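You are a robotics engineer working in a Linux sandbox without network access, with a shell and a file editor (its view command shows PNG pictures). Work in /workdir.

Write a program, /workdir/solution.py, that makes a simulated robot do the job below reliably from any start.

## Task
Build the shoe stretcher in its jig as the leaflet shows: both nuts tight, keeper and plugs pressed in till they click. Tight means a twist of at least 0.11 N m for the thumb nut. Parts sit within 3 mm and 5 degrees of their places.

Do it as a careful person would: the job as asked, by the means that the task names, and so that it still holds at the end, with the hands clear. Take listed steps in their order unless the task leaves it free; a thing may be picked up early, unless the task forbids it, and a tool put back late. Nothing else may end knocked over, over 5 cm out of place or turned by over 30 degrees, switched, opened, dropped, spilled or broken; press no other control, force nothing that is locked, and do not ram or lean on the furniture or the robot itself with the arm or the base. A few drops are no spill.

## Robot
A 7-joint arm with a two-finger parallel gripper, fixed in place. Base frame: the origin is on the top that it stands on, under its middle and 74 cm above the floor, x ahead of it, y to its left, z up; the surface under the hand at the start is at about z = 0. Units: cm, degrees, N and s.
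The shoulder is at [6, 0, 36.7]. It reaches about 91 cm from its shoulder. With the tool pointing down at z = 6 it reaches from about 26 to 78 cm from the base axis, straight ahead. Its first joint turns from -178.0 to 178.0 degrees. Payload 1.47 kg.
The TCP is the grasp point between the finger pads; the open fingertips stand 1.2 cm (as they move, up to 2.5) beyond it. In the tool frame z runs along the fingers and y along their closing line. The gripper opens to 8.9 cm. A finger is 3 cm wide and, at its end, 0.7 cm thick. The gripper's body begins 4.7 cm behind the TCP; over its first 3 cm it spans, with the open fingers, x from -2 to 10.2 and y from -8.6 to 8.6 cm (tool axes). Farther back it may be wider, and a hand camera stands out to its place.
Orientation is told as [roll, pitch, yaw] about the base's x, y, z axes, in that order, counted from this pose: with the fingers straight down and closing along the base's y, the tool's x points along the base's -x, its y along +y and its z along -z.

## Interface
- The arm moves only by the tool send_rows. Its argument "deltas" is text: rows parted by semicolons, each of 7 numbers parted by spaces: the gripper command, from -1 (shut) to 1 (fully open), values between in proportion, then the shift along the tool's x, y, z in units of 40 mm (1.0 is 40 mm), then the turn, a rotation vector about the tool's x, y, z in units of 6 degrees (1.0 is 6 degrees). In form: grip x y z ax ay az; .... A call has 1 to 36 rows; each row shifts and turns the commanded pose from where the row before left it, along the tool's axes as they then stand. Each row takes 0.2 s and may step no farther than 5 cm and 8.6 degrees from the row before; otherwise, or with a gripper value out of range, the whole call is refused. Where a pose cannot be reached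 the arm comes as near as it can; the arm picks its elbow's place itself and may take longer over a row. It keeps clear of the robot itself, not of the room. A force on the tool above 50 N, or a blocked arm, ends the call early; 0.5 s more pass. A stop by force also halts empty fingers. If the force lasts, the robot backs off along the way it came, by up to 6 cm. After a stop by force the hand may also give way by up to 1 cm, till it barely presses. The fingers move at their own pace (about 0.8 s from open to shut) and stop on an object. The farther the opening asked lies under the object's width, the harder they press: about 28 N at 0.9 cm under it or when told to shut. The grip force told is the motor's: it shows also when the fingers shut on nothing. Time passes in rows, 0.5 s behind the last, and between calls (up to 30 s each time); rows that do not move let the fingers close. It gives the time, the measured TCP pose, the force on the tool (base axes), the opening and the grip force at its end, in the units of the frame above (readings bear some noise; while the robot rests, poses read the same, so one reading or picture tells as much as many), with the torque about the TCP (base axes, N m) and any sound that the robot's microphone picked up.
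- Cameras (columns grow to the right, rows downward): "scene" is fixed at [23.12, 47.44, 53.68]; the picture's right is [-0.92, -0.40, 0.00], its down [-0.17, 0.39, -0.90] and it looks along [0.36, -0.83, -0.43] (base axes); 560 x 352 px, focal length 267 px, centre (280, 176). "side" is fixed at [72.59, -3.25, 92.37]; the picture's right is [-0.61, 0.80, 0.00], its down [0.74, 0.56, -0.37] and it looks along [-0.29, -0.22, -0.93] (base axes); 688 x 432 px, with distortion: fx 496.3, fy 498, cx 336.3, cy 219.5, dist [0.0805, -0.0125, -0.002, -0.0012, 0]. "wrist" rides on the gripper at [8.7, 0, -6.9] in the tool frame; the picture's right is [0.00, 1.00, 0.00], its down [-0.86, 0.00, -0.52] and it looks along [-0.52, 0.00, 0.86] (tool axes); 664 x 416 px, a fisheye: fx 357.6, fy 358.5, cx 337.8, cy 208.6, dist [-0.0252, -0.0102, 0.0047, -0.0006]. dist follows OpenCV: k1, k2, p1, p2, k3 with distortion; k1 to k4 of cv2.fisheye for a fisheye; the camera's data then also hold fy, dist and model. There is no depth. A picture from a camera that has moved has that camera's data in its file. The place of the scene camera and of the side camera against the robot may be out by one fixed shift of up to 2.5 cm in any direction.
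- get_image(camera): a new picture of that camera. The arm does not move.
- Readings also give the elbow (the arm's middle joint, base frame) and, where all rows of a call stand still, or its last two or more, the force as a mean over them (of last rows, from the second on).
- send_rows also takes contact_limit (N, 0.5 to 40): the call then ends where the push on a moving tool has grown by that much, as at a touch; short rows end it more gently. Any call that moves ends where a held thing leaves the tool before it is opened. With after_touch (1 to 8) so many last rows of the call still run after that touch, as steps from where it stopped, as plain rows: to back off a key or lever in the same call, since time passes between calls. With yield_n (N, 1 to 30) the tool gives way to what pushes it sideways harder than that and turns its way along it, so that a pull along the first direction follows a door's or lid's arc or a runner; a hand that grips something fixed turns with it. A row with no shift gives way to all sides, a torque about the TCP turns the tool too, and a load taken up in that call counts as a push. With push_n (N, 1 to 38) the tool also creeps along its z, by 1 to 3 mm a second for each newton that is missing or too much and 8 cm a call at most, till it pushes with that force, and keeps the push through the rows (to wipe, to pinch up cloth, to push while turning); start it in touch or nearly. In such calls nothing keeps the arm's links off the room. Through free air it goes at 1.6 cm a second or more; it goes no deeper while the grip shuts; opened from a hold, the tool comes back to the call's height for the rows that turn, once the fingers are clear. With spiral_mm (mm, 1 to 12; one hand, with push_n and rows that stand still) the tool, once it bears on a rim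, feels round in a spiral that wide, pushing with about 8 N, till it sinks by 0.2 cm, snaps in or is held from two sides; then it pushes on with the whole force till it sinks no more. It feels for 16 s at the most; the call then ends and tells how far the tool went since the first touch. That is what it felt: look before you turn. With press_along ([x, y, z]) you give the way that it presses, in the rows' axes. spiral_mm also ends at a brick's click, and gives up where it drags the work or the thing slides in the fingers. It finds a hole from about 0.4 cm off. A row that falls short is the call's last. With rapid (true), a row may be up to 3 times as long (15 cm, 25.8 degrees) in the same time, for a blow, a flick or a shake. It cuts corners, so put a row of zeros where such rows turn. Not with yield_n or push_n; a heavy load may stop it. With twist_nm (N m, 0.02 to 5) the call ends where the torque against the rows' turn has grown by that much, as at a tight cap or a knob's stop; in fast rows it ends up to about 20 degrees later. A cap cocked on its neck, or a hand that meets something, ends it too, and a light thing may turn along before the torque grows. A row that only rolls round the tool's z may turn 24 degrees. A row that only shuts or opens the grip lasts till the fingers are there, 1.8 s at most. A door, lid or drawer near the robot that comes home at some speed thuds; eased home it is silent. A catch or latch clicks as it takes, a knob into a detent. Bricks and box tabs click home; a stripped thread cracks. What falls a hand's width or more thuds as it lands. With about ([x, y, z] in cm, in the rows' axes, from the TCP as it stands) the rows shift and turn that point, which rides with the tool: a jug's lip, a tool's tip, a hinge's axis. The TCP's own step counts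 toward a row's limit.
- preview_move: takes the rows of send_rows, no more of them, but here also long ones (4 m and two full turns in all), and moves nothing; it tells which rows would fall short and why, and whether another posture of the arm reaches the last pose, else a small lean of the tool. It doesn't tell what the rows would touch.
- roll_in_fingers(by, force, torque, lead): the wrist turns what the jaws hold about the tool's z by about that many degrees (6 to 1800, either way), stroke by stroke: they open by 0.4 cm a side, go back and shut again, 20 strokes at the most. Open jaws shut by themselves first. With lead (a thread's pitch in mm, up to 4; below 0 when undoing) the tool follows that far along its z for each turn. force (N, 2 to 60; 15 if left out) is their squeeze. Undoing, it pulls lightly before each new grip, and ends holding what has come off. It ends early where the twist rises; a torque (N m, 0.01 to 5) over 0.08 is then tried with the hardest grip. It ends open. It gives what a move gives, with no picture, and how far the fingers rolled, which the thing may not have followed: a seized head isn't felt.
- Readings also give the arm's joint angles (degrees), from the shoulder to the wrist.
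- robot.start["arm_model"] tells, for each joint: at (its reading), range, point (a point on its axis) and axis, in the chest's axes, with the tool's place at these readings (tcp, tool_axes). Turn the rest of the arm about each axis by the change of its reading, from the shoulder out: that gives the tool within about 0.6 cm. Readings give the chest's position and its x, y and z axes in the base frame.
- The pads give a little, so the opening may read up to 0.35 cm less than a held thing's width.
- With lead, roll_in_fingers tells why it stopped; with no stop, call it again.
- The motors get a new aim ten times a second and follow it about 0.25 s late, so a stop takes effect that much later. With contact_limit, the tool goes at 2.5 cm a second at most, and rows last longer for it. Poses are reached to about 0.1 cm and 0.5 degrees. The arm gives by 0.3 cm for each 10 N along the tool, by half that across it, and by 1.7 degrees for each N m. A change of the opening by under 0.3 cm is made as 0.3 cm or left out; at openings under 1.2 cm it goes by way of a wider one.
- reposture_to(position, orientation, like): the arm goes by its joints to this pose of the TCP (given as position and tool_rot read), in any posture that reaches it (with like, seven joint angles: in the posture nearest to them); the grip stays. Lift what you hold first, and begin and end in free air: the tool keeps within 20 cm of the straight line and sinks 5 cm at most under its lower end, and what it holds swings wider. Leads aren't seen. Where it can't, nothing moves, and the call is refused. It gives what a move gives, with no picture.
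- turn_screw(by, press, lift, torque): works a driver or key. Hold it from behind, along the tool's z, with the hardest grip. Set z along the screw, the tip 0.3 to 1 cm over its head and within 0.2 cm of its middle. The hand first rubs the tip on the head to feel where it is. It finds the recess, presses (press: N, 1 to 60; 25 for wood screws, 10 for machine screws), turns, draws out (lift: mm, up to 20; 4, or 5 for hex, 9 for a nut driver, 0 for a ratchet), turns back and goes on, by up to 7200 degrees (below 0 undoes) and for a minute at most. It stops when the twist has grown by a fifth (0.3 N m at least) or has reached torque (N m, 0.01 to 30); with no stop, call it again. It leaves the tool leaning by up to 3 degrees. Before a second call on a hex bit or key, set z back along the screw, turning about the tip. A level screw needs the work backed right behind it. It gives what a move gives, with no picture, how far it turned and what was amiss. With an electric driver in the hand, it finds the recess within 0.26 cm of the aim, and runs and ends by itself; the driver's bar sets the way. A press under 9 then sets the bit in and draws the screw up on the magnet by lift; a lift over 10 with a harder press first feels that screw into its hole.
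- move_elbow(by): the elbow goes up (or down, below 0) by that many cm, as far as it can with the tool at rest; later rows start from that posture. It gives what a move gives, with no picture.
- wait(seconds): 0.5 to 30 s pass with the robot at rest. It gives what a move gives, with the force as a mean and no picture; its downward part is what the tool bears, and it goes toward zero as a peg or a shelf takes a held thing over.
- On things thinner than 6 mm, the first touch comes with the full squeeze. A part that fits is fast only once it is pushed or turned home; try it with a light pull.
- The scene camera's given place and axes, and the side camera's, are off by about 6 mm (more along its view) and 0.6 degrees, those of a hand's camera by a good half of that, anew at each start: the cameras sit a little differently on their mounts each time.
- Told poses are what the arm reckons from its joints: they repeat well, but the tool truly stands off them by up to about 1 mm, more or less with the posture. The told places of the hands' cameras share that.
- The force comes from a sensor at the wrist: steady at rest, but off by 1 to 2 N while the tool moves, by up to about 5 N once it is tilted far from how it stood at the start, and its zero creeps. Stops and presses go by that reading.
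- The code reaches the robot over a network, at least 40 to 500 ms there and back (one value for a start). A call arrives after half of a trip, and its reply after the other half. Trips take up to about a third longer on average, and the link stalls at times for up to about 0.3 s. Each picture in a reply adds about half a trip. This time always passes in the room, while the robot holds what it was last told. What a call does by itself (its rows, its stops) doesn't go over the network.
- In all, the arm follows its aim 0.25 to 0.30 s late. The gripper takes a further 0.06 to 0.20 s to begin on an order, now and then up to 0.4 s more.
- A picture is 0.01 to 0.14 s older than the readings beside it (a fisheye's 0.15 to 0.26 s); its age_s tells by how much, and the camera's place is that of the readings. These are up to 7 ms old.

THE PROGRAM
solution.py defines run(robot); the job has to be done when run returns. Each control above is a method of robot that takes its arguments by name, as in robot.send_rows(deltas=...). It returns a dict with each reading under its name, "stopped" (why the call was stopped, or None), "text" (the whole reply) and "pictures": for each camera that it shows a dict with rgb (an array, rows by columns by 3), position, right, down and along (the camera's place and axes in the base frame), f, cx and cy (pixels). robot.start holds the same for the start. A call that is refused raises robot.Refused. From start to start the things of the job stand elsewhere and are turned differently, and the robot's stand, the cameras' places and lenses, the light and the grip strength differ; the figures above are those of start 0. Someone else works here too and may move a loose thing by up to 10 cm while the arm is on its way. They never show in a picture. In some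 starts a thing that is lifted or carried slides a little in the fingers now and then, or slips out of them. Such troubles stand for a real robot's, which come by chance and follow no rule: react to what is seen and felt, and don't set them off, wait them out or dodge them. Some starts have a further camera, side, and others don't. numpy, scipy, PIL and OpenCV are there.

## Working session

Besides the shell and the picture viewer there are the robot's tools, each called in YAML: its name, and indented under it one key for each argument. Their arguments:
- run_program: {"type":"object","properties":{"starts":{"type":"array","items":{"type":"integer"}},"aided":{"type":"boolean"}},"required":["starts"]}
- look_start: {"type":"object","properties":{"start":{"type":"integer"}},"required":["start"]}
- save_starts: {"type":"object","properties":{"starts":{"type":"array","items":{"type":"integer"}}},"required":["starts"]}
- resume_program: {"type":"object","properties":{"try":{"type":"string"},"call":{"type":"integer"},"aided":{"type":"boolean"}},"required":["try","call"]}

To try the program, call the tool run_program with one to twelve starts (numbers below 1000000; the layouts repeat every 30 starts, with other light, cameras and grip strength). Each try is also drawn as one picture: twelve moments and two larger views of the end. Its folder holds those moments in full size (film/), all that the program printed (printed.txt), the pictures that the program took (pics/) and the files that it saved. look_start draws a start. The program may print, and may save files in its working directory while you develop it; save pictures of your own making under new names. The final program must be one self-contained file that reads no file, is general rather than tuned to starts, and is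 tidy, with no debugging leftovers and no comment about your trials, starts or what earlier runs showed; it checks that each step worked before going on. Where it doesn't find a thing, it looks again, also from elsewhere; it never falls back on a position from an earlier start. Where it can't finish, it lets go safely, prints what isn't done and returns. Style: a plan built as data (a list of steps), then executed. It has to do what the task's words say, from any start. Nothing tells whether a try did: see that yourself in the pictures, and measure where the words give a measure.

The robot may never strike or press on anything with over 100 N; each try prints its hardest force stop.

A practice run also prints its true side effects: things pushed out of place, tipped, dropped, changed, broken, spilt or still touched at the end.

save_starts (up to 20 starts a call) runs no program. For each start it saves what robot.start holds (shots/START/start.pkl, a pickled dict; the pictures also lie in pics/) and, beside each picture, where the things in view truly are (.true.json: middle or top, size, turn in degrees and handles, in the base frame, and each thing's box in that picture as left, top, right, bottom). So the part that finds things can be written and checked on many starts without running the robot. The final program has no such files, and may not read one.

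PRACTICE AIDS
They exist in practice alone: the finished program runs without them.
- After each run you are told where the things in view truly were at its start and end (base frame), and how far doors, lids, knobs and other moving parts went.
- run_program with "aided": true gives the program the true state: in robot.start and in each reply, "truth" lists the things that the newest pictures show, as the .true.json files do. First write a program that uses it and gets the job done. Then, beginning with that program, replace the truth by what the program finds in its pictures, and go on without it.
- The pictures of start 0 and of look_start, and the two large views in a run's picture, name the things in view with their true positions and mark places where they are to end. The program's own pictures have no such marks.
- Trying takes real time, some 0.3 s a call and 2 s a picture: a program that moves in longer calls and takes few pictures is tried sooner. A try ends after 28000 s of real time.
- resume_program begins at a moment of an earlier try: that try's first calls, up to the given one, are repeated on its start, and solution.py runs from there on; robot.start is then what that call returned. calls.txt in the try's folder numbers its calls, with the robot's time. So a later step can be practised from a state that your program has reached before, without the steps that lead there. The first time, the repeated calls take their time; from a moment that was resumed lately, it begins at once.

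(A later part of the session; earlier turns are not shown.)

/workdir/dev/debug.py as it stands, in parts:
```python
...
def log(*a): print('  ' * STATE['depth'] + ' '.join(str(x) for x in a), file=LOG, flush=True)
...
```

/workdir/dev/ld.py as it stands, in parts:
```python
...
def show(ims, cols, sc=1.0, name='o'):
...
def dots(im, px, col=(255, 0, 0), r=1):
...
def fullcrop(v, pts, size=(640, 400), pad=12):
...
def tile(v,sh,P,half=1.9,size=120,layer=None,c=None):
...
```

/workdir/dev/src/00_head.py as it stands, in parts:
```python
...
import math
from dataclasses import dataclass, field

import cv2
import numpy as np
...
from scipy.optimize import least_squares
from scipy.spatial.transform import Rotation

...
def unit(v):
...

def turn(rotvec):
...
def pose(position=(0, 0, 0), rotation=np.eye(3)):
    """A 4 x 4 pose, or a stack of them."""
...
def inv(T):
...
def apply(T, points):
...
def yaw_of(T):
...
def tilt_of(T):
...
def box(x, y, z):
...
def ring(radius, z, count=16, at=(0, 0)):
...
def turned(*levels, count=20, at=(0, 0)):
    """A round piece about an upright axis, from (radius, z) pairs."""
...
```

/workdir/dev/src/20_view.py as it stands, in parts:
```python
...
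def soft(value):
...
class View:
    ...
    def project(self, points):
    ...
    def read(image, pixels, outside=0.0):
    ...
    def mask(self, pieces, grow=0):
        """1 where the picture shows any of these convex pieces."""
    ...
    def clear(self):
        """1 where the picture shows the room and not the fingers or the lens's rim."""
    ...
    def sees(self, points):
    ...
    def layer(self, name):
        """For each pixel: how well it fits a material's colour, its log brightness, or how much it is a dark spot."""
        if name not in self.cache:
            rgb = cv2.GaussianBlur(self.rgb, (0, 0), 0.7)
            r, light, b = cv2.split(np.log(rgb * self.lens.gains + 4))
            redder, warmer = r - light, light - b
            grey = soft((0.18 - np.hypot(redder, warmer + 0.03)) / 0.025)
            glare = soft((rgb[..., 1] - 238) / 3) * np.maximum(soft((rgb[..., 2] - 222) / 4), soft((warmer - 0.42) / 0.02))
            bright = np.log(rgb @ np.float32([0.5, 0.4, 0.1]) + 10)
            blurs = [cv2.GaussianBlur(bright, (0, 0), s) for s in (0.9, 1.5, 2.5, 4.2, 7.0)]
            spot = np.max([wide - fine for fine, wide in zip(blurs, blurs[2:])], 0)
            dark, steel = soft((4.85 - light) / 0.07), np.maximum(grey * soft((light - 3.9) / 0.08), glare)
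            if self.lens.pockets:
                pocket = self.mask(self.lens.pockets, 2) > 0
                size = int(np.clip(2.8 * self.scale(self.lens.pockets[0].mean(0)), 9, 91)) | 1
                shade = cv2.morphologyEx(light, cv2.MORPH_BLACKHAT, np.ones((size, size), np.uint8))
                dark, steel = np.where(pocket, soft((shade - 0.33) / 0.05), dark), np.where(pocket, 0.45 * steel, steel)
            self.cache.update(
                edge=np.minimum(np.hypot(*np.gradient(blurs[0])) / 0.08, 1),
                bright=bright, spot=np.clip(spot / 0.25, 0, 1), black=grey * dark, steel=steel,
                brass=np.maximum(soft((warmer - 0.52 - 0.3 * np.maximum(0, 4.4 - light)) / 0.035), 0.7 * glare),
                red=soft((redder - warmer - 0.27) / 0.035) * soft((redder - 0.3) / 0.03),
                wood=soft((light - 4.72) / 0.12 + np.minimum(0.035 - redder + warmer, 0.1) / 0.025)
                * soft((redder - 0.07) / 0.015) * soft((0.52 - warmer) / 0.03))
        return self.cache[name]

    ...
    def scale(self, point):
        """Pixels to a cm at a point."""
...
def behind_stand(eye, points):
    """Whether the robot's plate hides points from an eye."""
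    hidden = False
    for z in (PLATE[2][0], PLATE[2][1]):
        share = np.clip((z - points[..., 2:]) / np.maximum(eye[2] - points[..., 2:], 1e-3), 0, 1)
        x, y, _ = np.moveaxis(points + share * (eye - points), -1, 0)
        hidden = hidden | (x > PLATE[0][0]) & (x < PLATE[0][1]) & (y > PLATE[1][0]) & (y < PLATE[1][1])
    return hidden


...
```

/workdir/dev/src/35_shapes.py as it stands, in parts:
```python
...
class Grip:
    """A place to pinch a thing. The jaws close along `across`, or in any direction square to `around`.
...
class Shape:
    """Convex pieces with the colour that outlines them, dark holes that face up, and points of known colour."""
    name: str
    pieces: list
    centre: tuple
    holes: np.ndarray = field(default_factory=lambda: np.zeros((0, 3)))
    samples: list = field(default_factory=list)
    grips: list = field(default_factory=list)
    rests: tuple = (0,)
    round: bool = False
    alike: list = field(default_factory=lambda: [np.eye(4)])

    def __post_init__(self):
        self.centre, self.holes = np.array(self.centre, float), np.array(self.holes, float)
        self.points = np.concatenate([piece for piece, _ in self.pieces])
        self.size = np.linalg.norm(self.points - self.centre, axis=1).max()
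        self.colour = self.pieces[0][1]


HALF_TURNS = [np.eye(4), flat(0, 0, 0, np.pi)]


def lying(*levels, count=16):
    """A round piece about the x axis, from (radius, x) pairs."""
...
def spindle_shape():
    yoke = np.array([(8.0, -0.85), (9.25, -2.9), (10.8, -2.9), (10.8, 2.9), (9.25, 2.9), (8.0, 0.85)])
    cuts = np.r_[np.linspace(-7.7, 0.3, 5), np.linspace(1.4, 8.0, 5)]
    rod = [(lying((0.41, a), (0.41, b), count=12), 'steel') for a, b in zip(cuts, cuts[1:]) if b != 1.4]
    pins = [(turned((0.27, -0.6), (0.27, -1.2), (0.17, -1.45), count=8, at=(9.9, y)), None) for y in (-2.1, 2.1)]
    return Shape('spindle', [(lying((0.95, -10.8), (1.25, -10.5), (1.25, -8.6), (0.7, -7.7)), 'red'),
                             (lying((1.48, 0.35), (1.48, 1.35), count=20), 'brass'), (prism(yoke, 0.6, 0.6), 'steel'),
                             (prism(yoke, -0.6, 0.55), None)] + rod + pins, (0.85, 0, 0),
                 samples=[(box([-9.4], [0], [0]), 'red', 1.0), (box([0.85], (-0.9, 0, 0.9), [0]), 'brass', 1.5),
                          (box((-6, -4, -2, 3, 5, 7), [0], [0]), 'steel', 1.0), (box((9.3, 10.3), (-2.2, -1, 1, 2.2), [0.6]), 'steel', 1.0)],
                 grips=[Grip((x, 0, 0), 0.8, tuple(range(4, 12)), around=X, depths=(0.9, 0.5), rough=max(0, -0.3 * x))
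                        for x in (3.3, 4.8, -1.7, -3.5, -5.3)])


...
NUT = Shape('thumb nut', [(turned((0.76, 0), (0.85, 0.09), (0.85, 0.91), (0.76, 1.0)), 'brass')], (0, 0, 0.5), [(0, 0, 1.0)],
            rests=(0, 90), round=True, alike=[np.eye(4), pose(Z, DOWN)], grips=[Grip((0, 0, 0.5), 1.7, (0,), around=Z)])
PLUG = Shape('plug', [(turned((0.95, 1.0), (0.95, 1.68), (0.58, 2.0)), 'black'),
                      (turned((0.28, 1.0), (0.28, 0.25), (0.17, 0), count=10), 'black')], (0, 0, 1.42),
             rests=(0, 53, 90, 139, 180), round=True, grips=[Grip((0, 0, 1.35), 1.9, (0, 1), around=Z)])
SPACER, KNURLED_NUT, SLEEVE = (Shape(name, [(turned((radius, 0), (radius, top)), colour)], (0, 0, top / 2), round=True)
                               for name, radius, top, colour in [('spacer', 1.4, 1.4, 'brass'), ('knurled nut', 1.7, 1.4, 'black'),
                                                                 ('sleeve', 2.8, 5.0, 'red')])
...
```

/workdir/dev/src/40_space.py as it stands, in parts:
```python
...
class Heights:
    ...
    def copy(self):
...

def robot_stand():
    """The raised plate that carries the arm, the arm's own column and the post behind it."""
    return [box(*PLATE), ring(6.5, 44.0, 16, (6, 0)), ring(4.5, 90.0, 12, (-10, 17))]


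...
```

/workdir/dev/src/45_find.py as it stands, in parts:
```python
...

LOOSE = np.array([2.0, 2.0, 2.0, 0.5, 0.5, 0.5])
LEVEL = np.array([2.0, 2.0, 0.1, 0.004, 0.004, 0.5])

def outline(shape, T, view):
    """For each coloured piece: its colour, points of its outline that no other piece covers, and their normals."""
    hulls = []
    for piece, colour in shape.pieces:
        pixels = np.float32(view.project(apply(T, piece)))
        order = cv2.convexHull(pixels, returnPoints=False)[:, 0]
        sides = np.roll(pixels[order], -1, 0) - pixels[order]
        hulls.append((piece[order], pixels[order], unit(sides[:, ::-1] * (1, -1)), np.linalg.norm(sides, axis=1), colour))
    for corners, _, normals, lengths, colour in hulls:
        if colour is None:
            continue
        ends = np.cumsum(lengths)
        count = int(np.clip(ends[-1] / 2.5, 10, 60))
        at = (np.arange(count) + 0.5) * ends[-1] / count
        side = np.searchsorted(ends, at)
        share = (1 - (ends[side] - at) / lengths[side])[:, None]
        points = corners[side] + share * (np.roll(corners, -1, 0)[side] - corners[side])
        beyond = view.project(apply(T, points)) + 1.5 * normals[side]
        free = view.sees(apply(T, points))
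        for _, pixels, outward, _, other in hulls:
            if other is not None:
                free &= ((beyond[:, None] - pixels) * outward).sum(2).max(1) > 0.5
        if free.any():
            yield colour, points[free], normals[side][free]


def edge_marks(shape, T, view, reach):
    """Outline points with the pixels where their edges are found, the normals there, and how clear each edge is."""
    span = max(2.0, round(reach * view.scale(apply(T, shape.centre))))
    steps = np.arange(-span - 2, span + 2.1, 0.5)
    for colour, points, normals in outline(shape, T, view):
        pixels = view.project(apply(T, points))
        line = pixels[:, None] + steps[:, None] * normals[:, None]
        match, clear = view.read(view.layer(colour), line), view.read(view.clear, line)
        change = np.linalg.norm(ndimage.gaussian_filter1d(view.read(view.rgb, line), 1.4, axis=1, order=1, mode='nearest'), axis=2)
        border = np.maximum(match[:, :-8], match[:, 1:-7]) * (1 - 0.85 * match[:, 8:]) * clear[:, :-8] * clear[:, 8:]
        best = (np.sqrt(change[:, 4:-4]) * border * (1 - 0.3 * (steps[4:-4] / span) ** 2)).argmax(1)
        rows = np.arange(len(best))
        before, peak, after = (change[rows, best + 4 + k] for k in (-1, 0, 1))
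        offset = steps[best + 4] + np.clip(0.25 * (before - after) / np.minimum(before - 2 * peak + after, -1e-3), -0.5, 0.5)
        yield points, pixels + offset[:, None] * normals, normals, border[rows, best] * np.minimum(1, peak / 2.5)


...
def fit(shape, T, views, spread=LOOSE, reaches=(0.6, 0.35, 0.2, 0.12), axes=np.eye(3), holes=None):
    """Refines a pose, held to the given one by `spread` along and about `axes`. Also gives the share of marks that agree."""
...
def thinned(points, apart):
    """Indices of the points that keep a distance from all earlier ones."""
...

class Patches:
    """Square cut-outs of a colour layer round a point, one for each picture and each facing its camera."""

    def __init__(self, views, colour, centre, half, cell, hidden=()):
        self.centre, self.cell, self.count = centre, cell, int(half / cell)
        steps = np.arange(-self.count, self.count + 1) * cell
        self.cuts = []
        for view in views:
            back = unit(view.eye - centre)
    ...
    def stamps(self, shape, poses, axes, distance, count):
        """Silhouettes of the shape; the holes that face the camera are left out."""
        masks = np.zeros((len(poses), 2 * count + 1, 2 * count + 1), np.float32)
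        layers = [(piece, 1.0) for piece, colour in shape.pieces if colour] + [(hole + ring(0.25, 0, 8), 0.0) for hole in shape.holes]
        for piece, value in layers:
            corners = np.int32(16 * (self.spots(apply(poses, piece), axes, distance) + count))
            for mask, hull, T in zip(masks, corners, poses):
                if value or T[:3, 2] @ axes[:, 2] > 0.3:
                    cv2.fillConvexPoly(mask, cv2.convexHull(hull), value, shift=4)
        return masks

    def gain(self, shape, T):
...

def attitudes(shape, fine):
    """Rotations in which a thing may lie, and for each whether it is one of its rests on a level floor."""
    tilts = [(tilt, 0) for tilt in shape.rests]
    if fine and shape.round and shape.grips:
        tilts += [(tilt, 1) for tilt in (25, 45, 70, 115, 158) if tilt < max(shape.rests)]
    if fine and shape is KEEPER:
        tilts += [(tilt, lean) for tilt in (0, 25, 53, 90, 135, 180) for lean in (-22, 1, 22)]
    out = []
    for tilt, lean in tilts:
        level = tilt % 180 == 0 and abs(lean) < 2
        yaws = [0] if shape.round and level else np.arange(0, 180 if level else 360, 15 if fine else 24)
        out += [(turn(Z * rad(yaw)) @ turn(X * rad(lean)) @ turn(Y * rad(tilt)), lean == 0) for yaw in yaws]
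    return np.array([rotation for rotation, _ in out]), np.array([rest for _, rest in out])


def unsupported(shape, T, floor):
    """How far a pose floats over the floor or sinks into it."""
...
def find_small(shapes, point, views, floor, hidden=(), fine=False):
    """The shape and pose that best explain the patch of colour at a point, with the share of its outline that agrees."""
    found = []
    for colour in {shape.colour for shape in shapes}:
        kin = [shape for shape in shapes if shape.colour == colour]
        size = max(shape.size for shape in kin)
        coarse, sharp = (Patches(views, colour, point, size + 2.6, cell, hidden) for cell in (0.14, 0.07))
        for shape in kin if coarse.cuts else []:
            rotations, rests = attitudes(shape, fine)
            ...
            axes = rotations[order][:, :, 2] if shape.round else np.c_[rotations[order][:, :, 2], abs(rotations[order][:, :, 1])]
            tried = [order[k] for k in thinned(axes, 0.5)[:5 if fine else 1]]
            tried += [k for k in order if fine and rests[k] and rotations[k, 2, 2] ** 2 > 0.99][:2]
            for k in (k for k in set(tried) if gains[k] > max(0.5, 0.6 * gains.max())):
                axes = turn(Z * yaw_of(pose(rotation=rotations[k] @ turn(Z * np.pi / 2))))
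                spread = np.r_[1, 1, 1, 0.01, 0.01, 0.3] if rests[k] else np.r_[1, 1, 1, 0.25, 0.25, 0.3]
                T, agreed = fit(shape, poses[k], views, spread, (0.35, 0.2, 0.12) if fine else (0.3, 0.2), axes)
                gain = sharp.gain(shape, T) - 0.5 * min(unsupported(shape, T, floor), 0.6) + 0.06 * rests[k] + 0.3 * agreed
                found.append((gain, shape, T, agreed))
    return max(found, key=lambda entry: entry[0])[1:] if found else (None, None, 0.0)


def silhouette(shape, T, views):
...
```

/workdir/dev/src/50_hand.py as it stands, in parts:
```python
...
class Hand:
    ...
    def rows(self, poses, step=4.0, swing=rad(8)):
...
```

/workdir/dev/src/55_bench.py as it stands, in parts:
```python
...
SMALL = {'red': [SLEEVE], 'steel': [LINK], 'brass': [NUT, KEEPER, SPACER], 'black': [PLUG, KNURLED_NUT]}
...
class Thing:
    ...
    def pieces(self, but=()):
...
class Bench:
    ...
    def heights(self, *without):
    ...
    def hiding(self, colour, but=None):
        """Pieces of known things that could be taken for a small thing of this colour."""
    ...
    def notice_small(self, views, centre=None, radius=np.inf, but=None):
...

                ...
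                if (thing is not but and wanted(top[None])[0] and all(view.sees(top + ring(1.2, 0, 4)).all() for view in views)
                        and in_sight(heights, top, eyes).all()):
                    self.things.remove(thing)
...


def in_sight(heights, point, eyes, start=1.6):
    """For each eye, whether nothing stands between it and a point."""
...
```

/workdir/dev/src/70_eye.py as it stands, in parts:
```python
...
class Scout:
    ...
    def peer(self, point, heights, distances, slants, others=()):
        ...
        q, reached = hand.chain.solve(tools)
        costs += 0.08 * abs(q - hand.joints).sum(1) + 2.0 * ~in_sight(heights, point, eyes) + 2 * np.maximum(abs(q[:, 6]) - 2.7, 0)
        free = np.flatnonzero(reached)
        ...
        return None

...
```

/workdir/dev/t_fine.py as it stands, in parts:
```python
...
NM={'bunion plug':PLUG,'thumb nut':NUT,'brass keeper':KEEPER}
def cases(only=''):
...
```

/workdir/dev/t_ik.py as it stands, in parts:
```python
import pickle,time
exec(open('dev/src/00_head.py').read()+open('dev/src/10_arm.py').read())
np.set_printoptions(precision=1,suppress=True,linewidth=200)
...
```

View /workdir/dev/o.png

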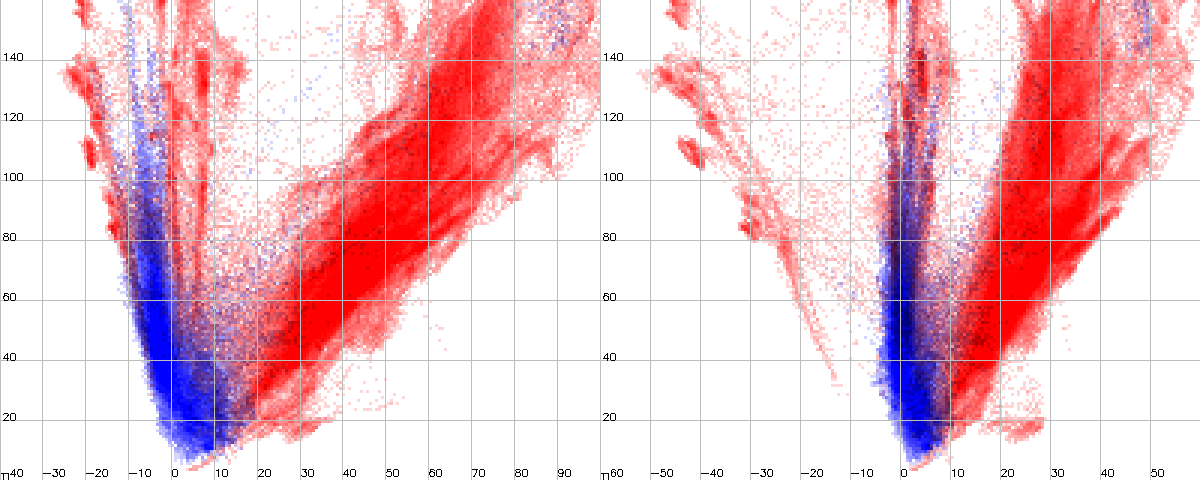

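```bash
cd /workdir; python - <<'EOF'
import re
p='dev/src/20_view.py'; s=open(p).read()
old=s[s.index("            dark, steel = soft((4.85"):s.index("            self.cache.update(")]
new='''            red, green, blue = cv2.split(rgb * self.lens.gains)
            dull = soft((19 - red + blue) / 2.5) * soft((red - green + 10) / 1.5)
            dark, steel = soft((105 - green) / 8), np.maximum(grey * soft((light - 3.9) / 0.08), glare)
            if self.lens.pockets:
                pocket = self.mask(self.lens.pockets, 2) > 0
                size = int(np.clip(2.8 * self.scale(self.lens.pockets[0].mean(0)), 9, 91)) | 1
                shade = cv2.morphologyEx(light, cv2.MORPH_BLACKHAT, np.ones((size, size), np.uint8))
                dark, steel = np.where(pocket, dark * soft((shade - 0.33) / 0.05), dark), np.where(pocket, 0.45 * steel, steel)
'''
s=s.replace(old,new).replace("black=grey * dark","black=dull * dark")
open(p,'w').write(s)
p='dev/src/45_find.py'; s=open(p).read()
s=s.replace('''                    cv2.fillConvexPoly(mask, cv2.convexHull(hull), value, shift=4)
        return masks
''','''                    cv2.fillConvexPoly(mask, cv2.convexHull(hull), value, shift=4)
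        return [0.5 * (mask + cv2.erode(mask, PLUS)) for mask in masks]
''').replace('''class Patches:''','''PLUS = cv2.getStructuringElement(cv2.MORPH_CROSS, (3, 3))


class Patches:''')
open(p,'w').write(s)
EOF
python dev/t_fine.py plug 2>&1 | tail -40 | cut -c1-150
```

```text
11 plug [-0.04  0.21 -0.16] a0.70 tilt 53/0 slants [56, 56] apart 81 d [16, 16]
11 plug [0.26 0.05 0.16] a0.83 tilt 89/0 slants [56, 56] apart 72 d [16, 22]
11 plug [ 0.15 -0.09 -0.23] a0.78 tilt 0/0 slants [56, 55] apart 92 d [16, 15]
15 plug [-0.17  0.06  0.02] a0.75 tilt 53/0 slants [56, 56] apart 81 d [16, 16]
15 knurled nut [-0.08 -0.79 -0.79] a0.28 tilt 0/147 slants [55, 56] apart 72 d [15, 15]
24 knurled nut [-0.09 -1.08 -0.43] a0.24 tilt 0/93 slants [55, 57] apart 83 d [15, 16]
24 plug [-0.07 -0.01  0.59] a0.79 tilt 179/0 slants [57, 56] apart 83 d [16, 15]
27 plug [ 0.16  0.05 -0.2 ] a0.92 tilt 0/0 slants [57, 56] apart 102 d [15, 15]
3 plug [0.15 0.17 0.41] a0.64 tilt 138/0 slants [57, 57] apart 73 d [15, 15]
3 plug [-0.06 -0.02  0.6 ] a0.70 tilt 179/6 slants [57, 57] apart 102 d [15, 18]
6 plug [-0.02  0.13  0.55] a0.78 tilt 179/0 slants [56, 57] apart 74 d [15, 15]
6 plug [ 0.3  -0.19  0.04] a0.77 tilt 89/0 slants [57, 57] apart 101 d [15, 15]
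8 plug [-0.23 -0.03  0.26] a0.66 tilt 90/93 slants [56, 56] apart 81 d [15, 15]
8 plug [ 0.68 -0.69  0.12] a0.43 tilt 89/180 slants [56, 57] apart 71 d [15, 15]
14 of 43 mean [ 0.001  0.004 -0.092  0.852] sd [0.064 0.075 0.061 0.092] mina 0.6532395362246136 9s
```

```bash
cd /workdir; grep -n "dull" dev/src/20_view.py; grep -n "PLUS" dev/src/45_find.py; ls -la dev/o.png
```

```text
103:            dull = soft((19 - red + blue) / 2.5) * soft((red - green + 10) / 1.5)
112:                bright=bright, spot=np.clip(spot / 0.25, 0, 1), black=dull * dark, steel=steel,
140:PLUS = cv2.getStructuringElement(cv2.MORPH_CROSS, (3, 3))
175:        return [0.5 * (mask + cv2.erode(mask, PLUS)) for mask in masks]
-rw-r--r-- 1 agent agent 858090 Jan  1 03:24 dev/o.png
```

View /workdir/dev/o.png

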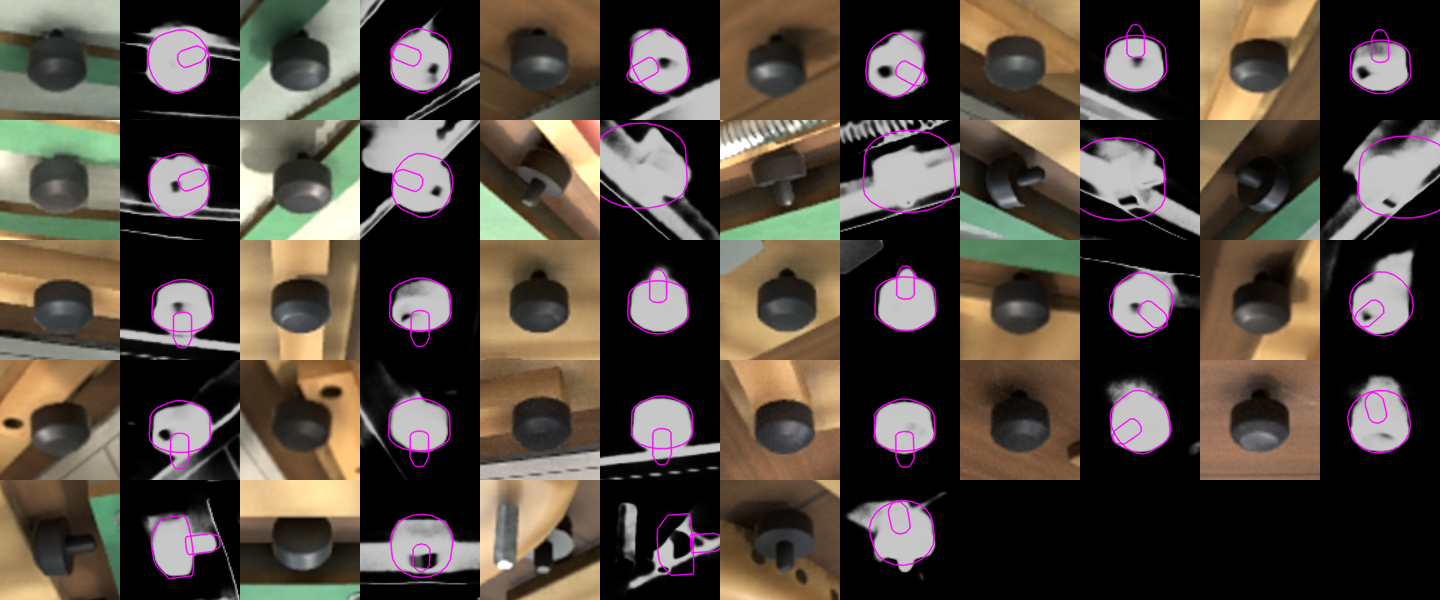

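```bash
cd /workdir; python - <<'EOF'
p='dev/src/35_shapes.py'; s=open(p).read()
s=s.replace("turned((0.95, 1.0), (0.95, 1.68), (0.58, 2.0)), 'black')","turned((0.95, 1.0), (0.92, 1.68), (0.58, 1.9), (0.05, 2.0)), 'black')")
s=s.replace("rests=(0, 53, 90, 139, 180), round=True","rests=(0, 51, 93, 147, 171), round=True")
s=s.replace("grips=[Grip((x, 0, 0), 0.8,","grips=[Grip((x, 0, 0), 1.0,")
s=s.replace("""        self.colour = self.pieces[0][1]
""","""        self.colour = self.pieces[0][1]

    @cached_property
    def faces(self):
        \"\"\"The face planes of each piece.\"\"\"
        return [np.unique(ConvexHull(piece).equations.round(4), axis=0) for piece, _ in self.pieces]
""")
open(p,'w').write(s)
p='dev/src/00_head.py'; s=open(p).read()
s=s.replace("from dataclasses import dataclass, field\n","from dataclasses import dataclass, field\nfrom functools import cached_property\n").replace("from scipy.spatial.transform","from scipy.spatial import ConvexHull\nfrom scipy.spatial.transform")
open(p,'w').write(s)
p='dev/src/45_find.py'; s=open(p).read()
s=s.replace('''def attitudes(shape, fine):''','''def crosses(faces, points, eye):
    """For each point, whether a convex piece with these faces stands between it and the eye."""
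    out, slope = points @ faces[:, :3].T + faces[:, 3] + 0.01, unit(eye - points) @ faces[:, :3].T
    meet = -out / np.where(abs(slope) < 1e-6, 1e-6, slope)
    return np.where(slope < 0, meet, 0).max(1).clip(0) < np.where(slope > 0, meet, 99).min(1)


def contours(shape, T, views, heights):
    """The length of a pose's visible outlines that the pictures show as edges, less the length that they don't."""
    total = 0.0
    for view in views:
        scale, eye = view.scale(apply(T, shape.centre)), apply(inv(T), view.eye)
        for k, (piece, _) in enumerate(shape.pieces):
            corners = piece[cv2.convexHull(np.float32(view.project(apply(T, piece))), returnPoints=False)[:, 0]]
            points, normals = spaced(corners, view.project(apply(T, corners)), 1.0)
            world = apply(T, points)
            shown = view.sees(world) & in_sight(heights, world + Z * 0.12, view.eye, 0.15)
            for faces in shape.faces[:k] + shape.faces[k + 1:]:
                shown &= ~crosses(faces, points, eye)
            line = view.project(world)[:, None] + np.arange(-3, 4)[:, None] * normals[:, None]
            values = view.read(view.layer('tones'), line)
            change = np.linalg.norm(values[:, 2:] - values[:, :-2], axis=2)
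            ridge = change[:, 2] / np.maximum(change.max(1), 0.12)
            total += ((np.clip(2.5 * ridge - 1.5, -1, 1) if EXP == 0 else 2 * ridge ** 2 - 1) * shown).sum() / scale / len(views)
    return total


def attitudes(shape, fine):''')
old=s[s.index("def outline(shape"):s.index("def edge_marks")]
new='''def spaced(corners, pixels, step, most=200):
    """Evenly spaced points on a convex outline, about `step` pixels apart, and its normals there in the picture."""
    sides = np.roll(pixels, -1, 0) - pixels
    lengths = np.linalg.norm(sides, axis=1)
    ends = np.cumsum(lengths)
    count = int(np.clip(ends[-1] / step, 10, most))
    at = (np.arange(count) + 0.5) * ends[-1] / count
    side = np.searchsorted(ends, at)
    share = (1 - (ends[side] - at) / lengths[side])[:, None]
    return corners[side] + share * (np.roll(corners, -1, 0)[side] - corners[side]), unit(sides[side, ::-1] * (1, -1))


def outline(shape, T, view):
    """For each coloured piece: its colour, points of its outline that no other piece covers, and their normals."""
    hulls = []
    for piece, colour in shape.pieces:
        if colour:
            pixels = np.float32(view.project(apply(T, piece)))
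            order = cv2.convexHull(pixels, returnPoints=False)[:, 0]
            hulls.append((piece[order], pixels[order], colour))
    for corners, own, colour in hulls:
        points, normals = spaced(corners, own, 2.5, 60)
        beyond = view.project(apply(T, points)) + 1.5 * normals
        free = view.sees(apply(T, points))
        for _, pixels, _ in hulls:
            outward = unit((np.roll(pixels, -1, 0) - pixels)[:, ::-1] * (1, -1))
            free &= ((beyond[:, None] - pixels) * outward).sum(2).max(1) > 0.5
        if free.any():
            yield colour, points[free], normals[free]


'''
s=s.replace(old,new)
old=s[s.index("            tried = [order[k]"):s.index("                found.append((gain, shape")]
new='''            tried = [order[k] for k in thinned(axes, 0.5)[:5 if fine else 1]]
            tilts = rotations[order, 2, 2].round(2)
            tried += [order[(tilts == tilt) & rests[order]][0] for tilt in set(tilts[rests[order]]) if fine]
            for k in (k for k in set(tried) if gains[k] > max(0.4, 0.5 * gains.max())):
                axes = turn(Z * yaw_of(pose(rotation=rotations[k] @ turn(Z * np.pi / 2))))
                spread = np.r_[1, 1, 1, 0.01, 0.01, 0.3] if rests[k] else np.r_[1, 1, 1, 0.25, 0.25, 0.3]
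                T, agreed = fit(shape, poses[k], views, spread, (0.35, 0.2, 0.12) if fine else (0.3, 0.2), axes)
                terms = sharp.gain(shape, T), contours(shape, T, views, floor), min(unsupported(shape, T, floor), 0.6), rests[k], agreed, tilt_of(T) < 0.1
                gain = np.dot(terms, WEIGHTS)
                CANDS.append((shape, T, terms))
'''
s=s.replace(old,new)
s=s.replace("LOOSE = np","EXP = 0; CANDS = []; WEIGHTS = [1, 0.3, -1, 0.1, 0.3, 0.1]\nLOOSE = np")
s=s.replace("level = tilt % 180 == 0 and","level = tilt % 180 == 0 and")
open(p,'w').write(s)
p='dev/src/55_bench.py'; s=open(p).read()
s=s[:s.index("def in_sight")].rstrip()+"\n\n\n"
s=s.replace("in_sight(heights, top, eyes).all()","in_sight(heights, top, eyes, 1.6).all()")
open(p,'w').write(s)
p='dev/src/70_eye.py'; s=open(p).read()
s=s.replace("in_sight(heights, point, eyes)","in_sight(heights, point, eyes, 1.6)"); open(p,'w').write(s)
p='dev/src/40_space.py'; s=open(p).read()
s=s.replace('''def robot_stand():''','''def in_sight(heights, points, eyes, start):
    """Whether nothing stands between points and eyes, from a distance `start` off the points on."""
    line = points[..., None, :] + unit(eyes - points)[..., None, :] * np.geomspace(start, 16, 40)[:, None]
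    return (line[..., 2] > heights.at(line)).all(-1) & ~behind_stand(eyes, points)


def robot_stand():''')
open(p,'w').write(s)
p='dev/src/20_view.py'; s=open(p).read()
s=s.replace("np.maximum(eye[2] - points[..., 2:], 1e-3)","np.maximum(eye[..., 2:] - points[..., 2:], 1e-3)")
s=s.replace("                bright=bright,","                tones=np.log(rgb + 12), bright=bright,")
open(p,'w').write(s)
EOF
python dev/t_fine.py plug 2>&1 | tail -40 | cut -c1-150
```

```text
11 plug [ 0.16 -0.11 -0.18] a0.75 tilt 0/0 slants [56, 55] apart 92 d [16, 15]
15 plug [-0.15  0.07  0.03] a0.76 tilt 51/0 slants [56, 56] apart 81 d [16, 16]
15 plug [ 0.08 -0.13 -0.37] a0.48 tilt 50/147 slants [55, 56] apart 72 d [15, 15]
20 plug [ 0.01 -0.15 -0.14] a0.72 tilt 110/139 slants [58, 57] apart 73 d [15, 15]
24 plug [-0.61 -0.3   0.04] a0.34 tilt 146/93 slants [55, 57] apart 83 d [15, 16]
6 plug [-0.16  0.3  -0.48] a0.68 tilt 50/180 slants [57, 57] apart 94 d [15, 15]
6 plug [-0.06  0.   -0.  ] a0.72 tilt 50/0 slants [57, 57] apart 103 d [15, 18]
8 plug [-0.17 -0.05  0.26] a0.70 tilt 93/93 slants [56, 56] apart 81 d [15, 15]
8 plug [ 0.51 -0.51  0.06] a0.43 tilt 22/180 slants [56, 57] apart 71 d [15, 15]
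9 of 43 mean [ 0.    -0.007 -0.067  0.834] sd [0.069 0.073 0.049 0.073] mina 0.65160902717371 9s
```

```bash
cd /workdir; cat > dev/t_c.py <<'EOF'
exec(open('/workdir/dev/t_fine.py').read().split("if __name__")[0])
EXP=int(sys.argv[2]) if len(sys.argv)>2 else 0
ALL=[]; ims=[]
for r,b,t,cv in cases(sys.argv[1]):
    sh0=NM[t['name']]; c0=np.array(t['centre']); CANDS.clear()
    find_small(SMALL[sh0.colour],c0+[.3,-.2,.2],cv,b.floor,b.hiding(sh0.colour),True); rows=[]
    for sh,P,terms in CANDS:
        c=apply(P,(sh.points.min(0)+sh.points.max(0))/2); tl=np.degrees(tilt_of(P)); tt=t['tilt']
        if sh is NUT: tl=min(tl,180-tl); tt=min(tt,180-tt)
        rows.append((sh is sh0 and abs(tl-tt)<13 and np.linalg.norm(c-c0)<.35,tl,np.linalg.norm(c-c0),np.array(terms,float),sh,P))
    rows.sort(key=lambda x:-x[3]@WEIGHTS); ALL.append([(x[0],x[3]) for x in rows])
    if not rows: print(r,t,'NONE'); continue
    if not rows[0][0]:
        print(r,t['centre'],t['tilt'])
        for x in rows[:1]+[x for x in rows if x[0]][:1]: print('   ',x[0],x[4].name,'%d %.2f'%x[1:3],x[3].round(2))
        x=([x for x in rows if x[0]]+rows)[0]
        for v in (cv+cv)[:2]: ims+=tile(v,x[4],x[5],c=c0)
M=[max([f@WEIGHTS for ok,f in c if ok]+[-9])-max([f@WEIGHTS for ok,f in c if not ok]+[-9]) for c in ALL]
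print(np.sort(M).round(2)); print('good terms',np.percentile([next(f for ok,f in c if ok) for c in ALL if any(ok for ok,f in c)],[0,10,50],axis=0))
pickle.dump(ALL,open('/workdir/dev/c_%s.pkl'%sys.argv[1],'wb'))
if ims: show(ims[:96],12)
EOF
python dev/t_c.py plug 1 | tail -6;  python dev/t_c.py plug 0
```

```text
    False plug 22 0.72 [ 0.96 -0.33  0.    0.    0.43  0.  ]
[-11.41  -9.99  -0.31  -0.14  -0.12  -0.11  -0.09  -0.05   0.08   0.1    0.14   0.15   0.16   0.17   0.3    0.33   0.35   0.36   0.38   0.43   0.43   0.45   0.47   0.53   0.57   0.57   0.6    0.62
   0.71   0.72   0.8    0.82   0.85   0.86   0.87   0.91   0.93   1.     1.02   1.03   1.09   1.15   1.52]
good terms [[ 1.422 -0.519  0.     0.     0.451  0.   ]
 [ 1.828  1.262  0.     1.     0.687  0.   ]
 [ 2.195  2.405  0.     1.     0.823  1.   ]]
15 [36.1, 25.7, 2.2] 0
    False plug 51 0.16 [2.34 2.86 0.   1.   0.76 0.  ]
    True plug 0 0.08 [2.24 2.6  0.   1.   0.7  1.  ]
15 [22.3, 31.9, 1.1] 147
    False plug 50 0.40 [2.6  1.31 0.   1.   0.48 0.  ]
    True plug 146 0.27 [2.51 1.49 0.   1.   0.45 0.  ]
20 [21.2, 32.8, 2.3] 139
    False plug 110 0.21 [2.44 4.72 0.04 0.   0.72 0.  ]
    True plug 146 0.07 [2.4  4.15 0.   1.   0.7  0.  ]
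24 [34.9, 31.6, 0.9] 93
    False plug 146 0.68 [2.54 1.76 0.6  1.   0.34 0.  ]
6 [63.9, 16.0, 1.8] 180
    False plug 50 0.59 [1.95 3.29 0.12 1.   0.68 0.  ]
    True plug 171 0.11 [1.99 2.5  0.   1.   0.69 0.  ]
6 [53.1, -3.1, 1.8] 0
    False plug 50 0.06 [2.38 1.98 0.16 1.   0.72 0.  ]
    True plug 0 0.18 [2.37 0.18 0.   1.   0.62 1.  ]
8 [32.9, -1.0, 1.0] 180
    False plug 22 0.72 [0.96 0.53 0.   0.   0.43 0.  ]
[-11.67 -10.25  -0.32  -0.1   -0.08  -0.08  -0.04   0.02   0.08   0.09   0.11   0.12   0.14   0.16   0.33   0.35   0.35   0.37   0.4    0.45   0.45   0.46   0.46   0.52   0.58   0.62   0.63   0.63
   0.71   0.74   0.78   0.8    0.83   0.89   0.91   0.93   0.93   0.97   1.02   1.06   1.08   1.16   1.47]
good terms [[1.422 0.181 0.    0.    0.451 0.   ]
 [1.828 2.131 0.    1.    0.687 0.   ]
 [2.195 3.106 0.    1.    0.823 1.   ]]
```

View /workdir/dev/o.png

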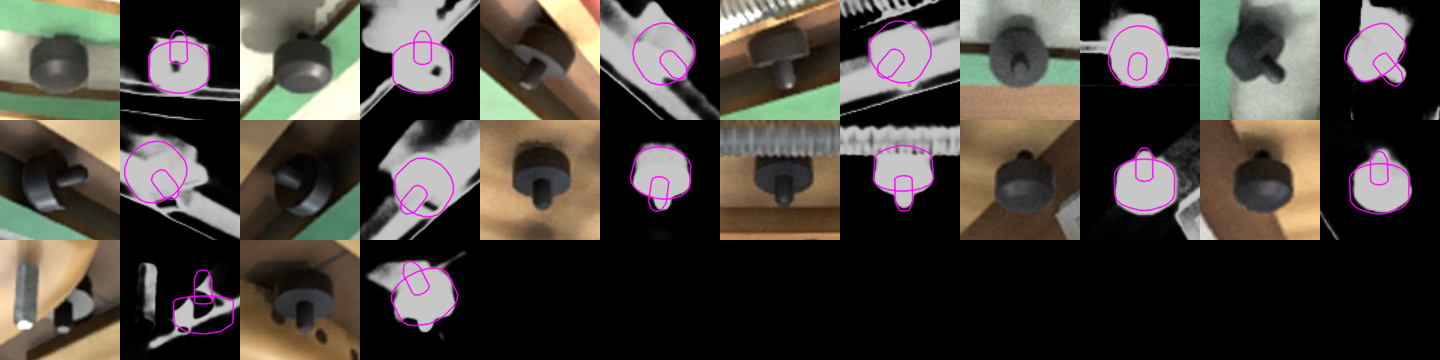

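```bash
cd /workdir; cat > dev/t_prof.py <<'EOF'
exec(open('/workdir/dev/t_fine.py').read().split("if __name__")[0])
from scipy.optimize import minimize
C=[]
for r,b,t,cv in cases('plug'):
    c0=np.array(t['centre']); sh,P,a=find_small([PLUG],c0,cv,b.floor,[],True)
    if sh and abs(np.degrees(tilt_of(P))-t['tilt'])<10 and a>.78: C.append((r,b,t,cv,P))
print(len(C),[c[2]['tilt'] for c in C])
ims=[]
for r,b,t,cv,P in [c for c in C if c[2]['tilt']==0][2:5]+[c for c in C if c[2]['tilt']>0][:3]:
    for v in cv:
        im,to=fullcrop(v,apply(P,PLUG.centre)+box((-1,1),(-1,1),(-1,1))*.8,(240,240),2); im=np.ascontiguousarray(np.uint8(255*(im/255)**.6))
        for p,c in PLUG.pieces: dots(im,to(v.project(apply(P,p)))[cv2.convexHull(np.float32(v.project(apply(P,p))),returnPoints=False)[:,0]],(255,0,255),1)
        ims.append(im)
show(ims,6)
EOF
python dev/t_prof.py
```

```text
25 [0, 0, 0, 0, 0, 0, 0, 0, 0, 0, 0, 0, 0, 0, 0, 0, 0, 0, 50, 0, 171, 171, 171, 0, 0]
```

View /workdir/dev/o.png

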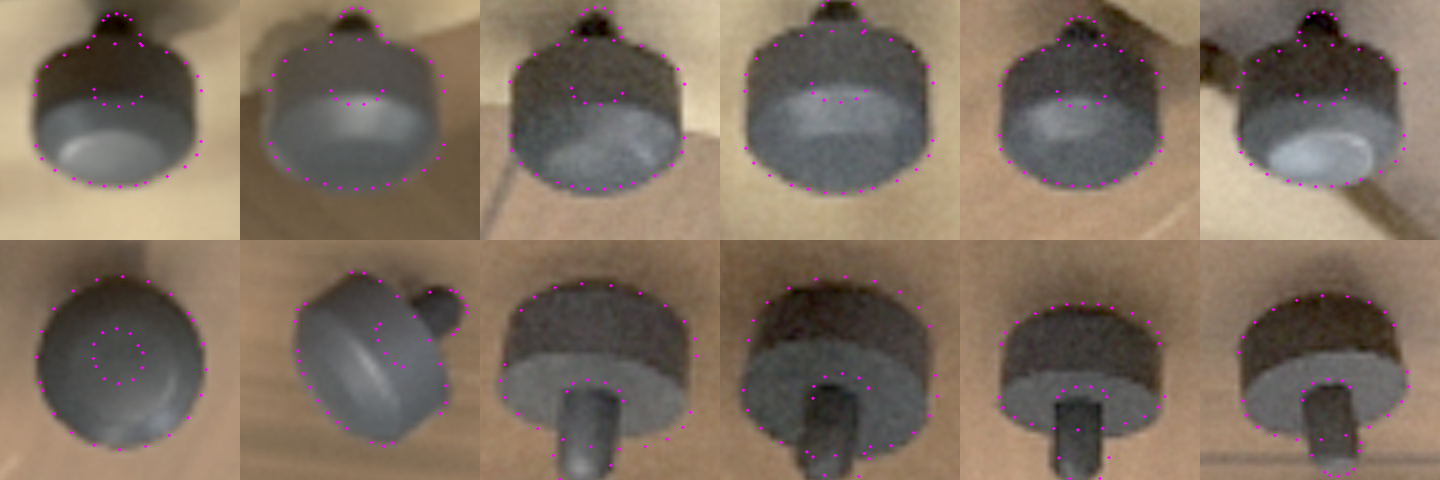

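```bash
cd /workdir; python - <<'EOF'
p='dev/src/45_find.py'; s=open(p).read()
old=s[s.index("def contours("):s.index("def attitudes(")]
new='''def contours(shape, T, views, heights):
    """The length of a pose's visible outlines and creases that the pictures show as edges, less what they don't."""
    total = 0.0
    for view in views:
        rims = [piece[cv2.convexHull(np.float32(view.project(apply(T, piece))), returnPoints=False)[:, 0]] for piece, _ in shape.pieces]
        points, normals = (np.concatenate(part) for part in zip(*(spaced(rim, view.project(apply(T, rim)), 1.0)
                                                                  for rim in rims + shape.creases)))
        world = apply(T, points)
        shown = view.sees(world) & in_sight(heights, world + Z * 0.12, view.eye, 0.15)
        for faces in shape.faces:
            shown &= ~crosses(faces, points, apply(inv(T), view.eye))
        pixels = view.project(world[shown])
        cells = np.unique(np.rint(pixels / 1.5), axis=0, return_inverse=True, return_counts=True)
        values = view.read(view.layer('tones'), pixels[:, None] + np.arange(-3, 4)[:, None] * normals[shown][:, None])
        change = np.linalg.norm(values[:, 2:] - values[:, :-2], axis=2)
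        ridge = change[:, 2] / np.maximum(change.max(1), 0.12)
        total += (np.clip(2.5 * ridge - 1.5, -1, 1) * np.minimum(1, 2 / cells[2][cells[1].ravel()])).sum() / view.scale(T[:3, 3])
    return total / len(views)


'''
s=s.replace(old,new).replace("faces[:, 3] + 0.01","faces[:, 3] + 0.025"); open(p,'w').write(s)
p='dev/src/35_shapes.py'; s=open(p).read()
s=s.replace("    rests: tuple = (0,)\n","    creases: list = field(default_factory=list)\n    rests: tuple = (0,)\n")
s=s.replace("             rests=(0, 51,","             creases=[ring(0.95, 1.0, 20), ring(0.92, 1.68, 20)], rests=(0, 51,")
open(p,'w').write(s)
EOF
cat > dev/t_prof2.py <<'EOF'
exec(open('/workdir/dev/t_prof.py').read().split("ims=[]")[0])
def mk(p):
    r0,r1,z1,r2,z2,rs,zs,rt=p
    return Shape('plug',[(turned((r0,1.0),(r1,z1),(r2,z2),(.05,2.0)),'black'),(turned((rs,1.0),(rs,zs),(rt,0),count=10),'black')],(0,0,1.42),creases=[ring(r0,1.,20),ring(r1,z1,20)])
def score(p):
    sh=mk(p); tot=[]
    for r,b,t,cv,P in C:
        T=fit(sh,P,cv,np.r_[1,1,1,.02,.02,.3],(.15,.12))[0]; tot.append(contours(sh,T,cv,b.floor))
    return np.mean(tot)
p=np.array([.93,.92,1.68,.58,1.9,.28,.25,.17]); best=score(p); print(best)
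for st in (.04,.02):
  for k in list(range(8))*2:
    for d in (st,-st):
        q=p.copy(); q[k]+=d; s=score(q)
        if s>best: best,p=s,q; break
  print(best,p)
EOF
python dev/t_prof2.py
```

```text
24 [0, 0, 0, 0, 0, 0, 0, 0, 0, 0, 0, 0, 0, 0, 0, 0, 0, 0, 50, 0, 171, 171, 0, 0]
5.708915787044627
7.469477199158123 [0.93 0.92 1.72 0.66 1.98 0.28 0.33 0.09]
7.609136954016243 [0.93 0.92 1.74 0.66 1.98 0.28 0.31 0.07]
```

```bash
cd /workdir; python - <<'EOF'
p='dev/src/35_shapes.py'; s=open(p).read()
old=s[s.index("PLUG = Shape"):s.index("SPACER, KNURLED_NUT")]
s=s.replace(old,'''PLUG = Shape('plug', [(turned((0.93, 1.0), (0.92, 1.73), (0.66, 1.99)), 'black'),
                      (turned((0.28, 1.0), (0.28, 0.3), (0.12, 0), count=10), 'black')], (0, 0, 1.42),
             creases=[ring(0.93, 1.0, 20), ring(0.92, 1.73, 20)], rests=(0, 51, 93, 143, 171, 180), round=True,
             grips=[Grip((0, 0, 1.37), 1.86, (0, 1), around=Z)])
''')
open(p,'w').write(s)
EOF
python dev/t_c.py plug; python dev/t_fine.py plug | tail -1
```

```text
24 [34.9, 31.6, 0.9] 93
    False plug 50 0.82 [2.37 1.67 0.6  1.   0.37 0.  ]
8 [42.7, -19.2, 0.8] 50
    False plug 11 0.23 [1.35 2.02 0.27 0.   0.6  0.  ]
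[-11.48 -10.86   0.22   0.37   0.37   0.57   0.63   0.7    0.7    0.72   0.77   0.79   0.93   0.97   0.99   1.01   1.02   1.05   1.05   1.08   1.08   1.14   1.23   1.24   1.26   1.29   1.3    1.32
   1.33   1.35   1.38   1.39   1.39   1.42   1.43   1.44   1.48   1.56   1.58   1.66   1.69   1.71   1.74]
good terms [[0.572 1.62  0.    1.    0.438 0.   ]
 [1.808 3.734 0.    1.    0.678 0.   ]
 [2.263 6.785 0.029 1.    0.861 1.   ]]
9 of 43 mean [ 0.004  0.002 -0.119  0.859] sd [0.056 0.07  0.081 0.089] mina 0.6397983321212949 10s
```

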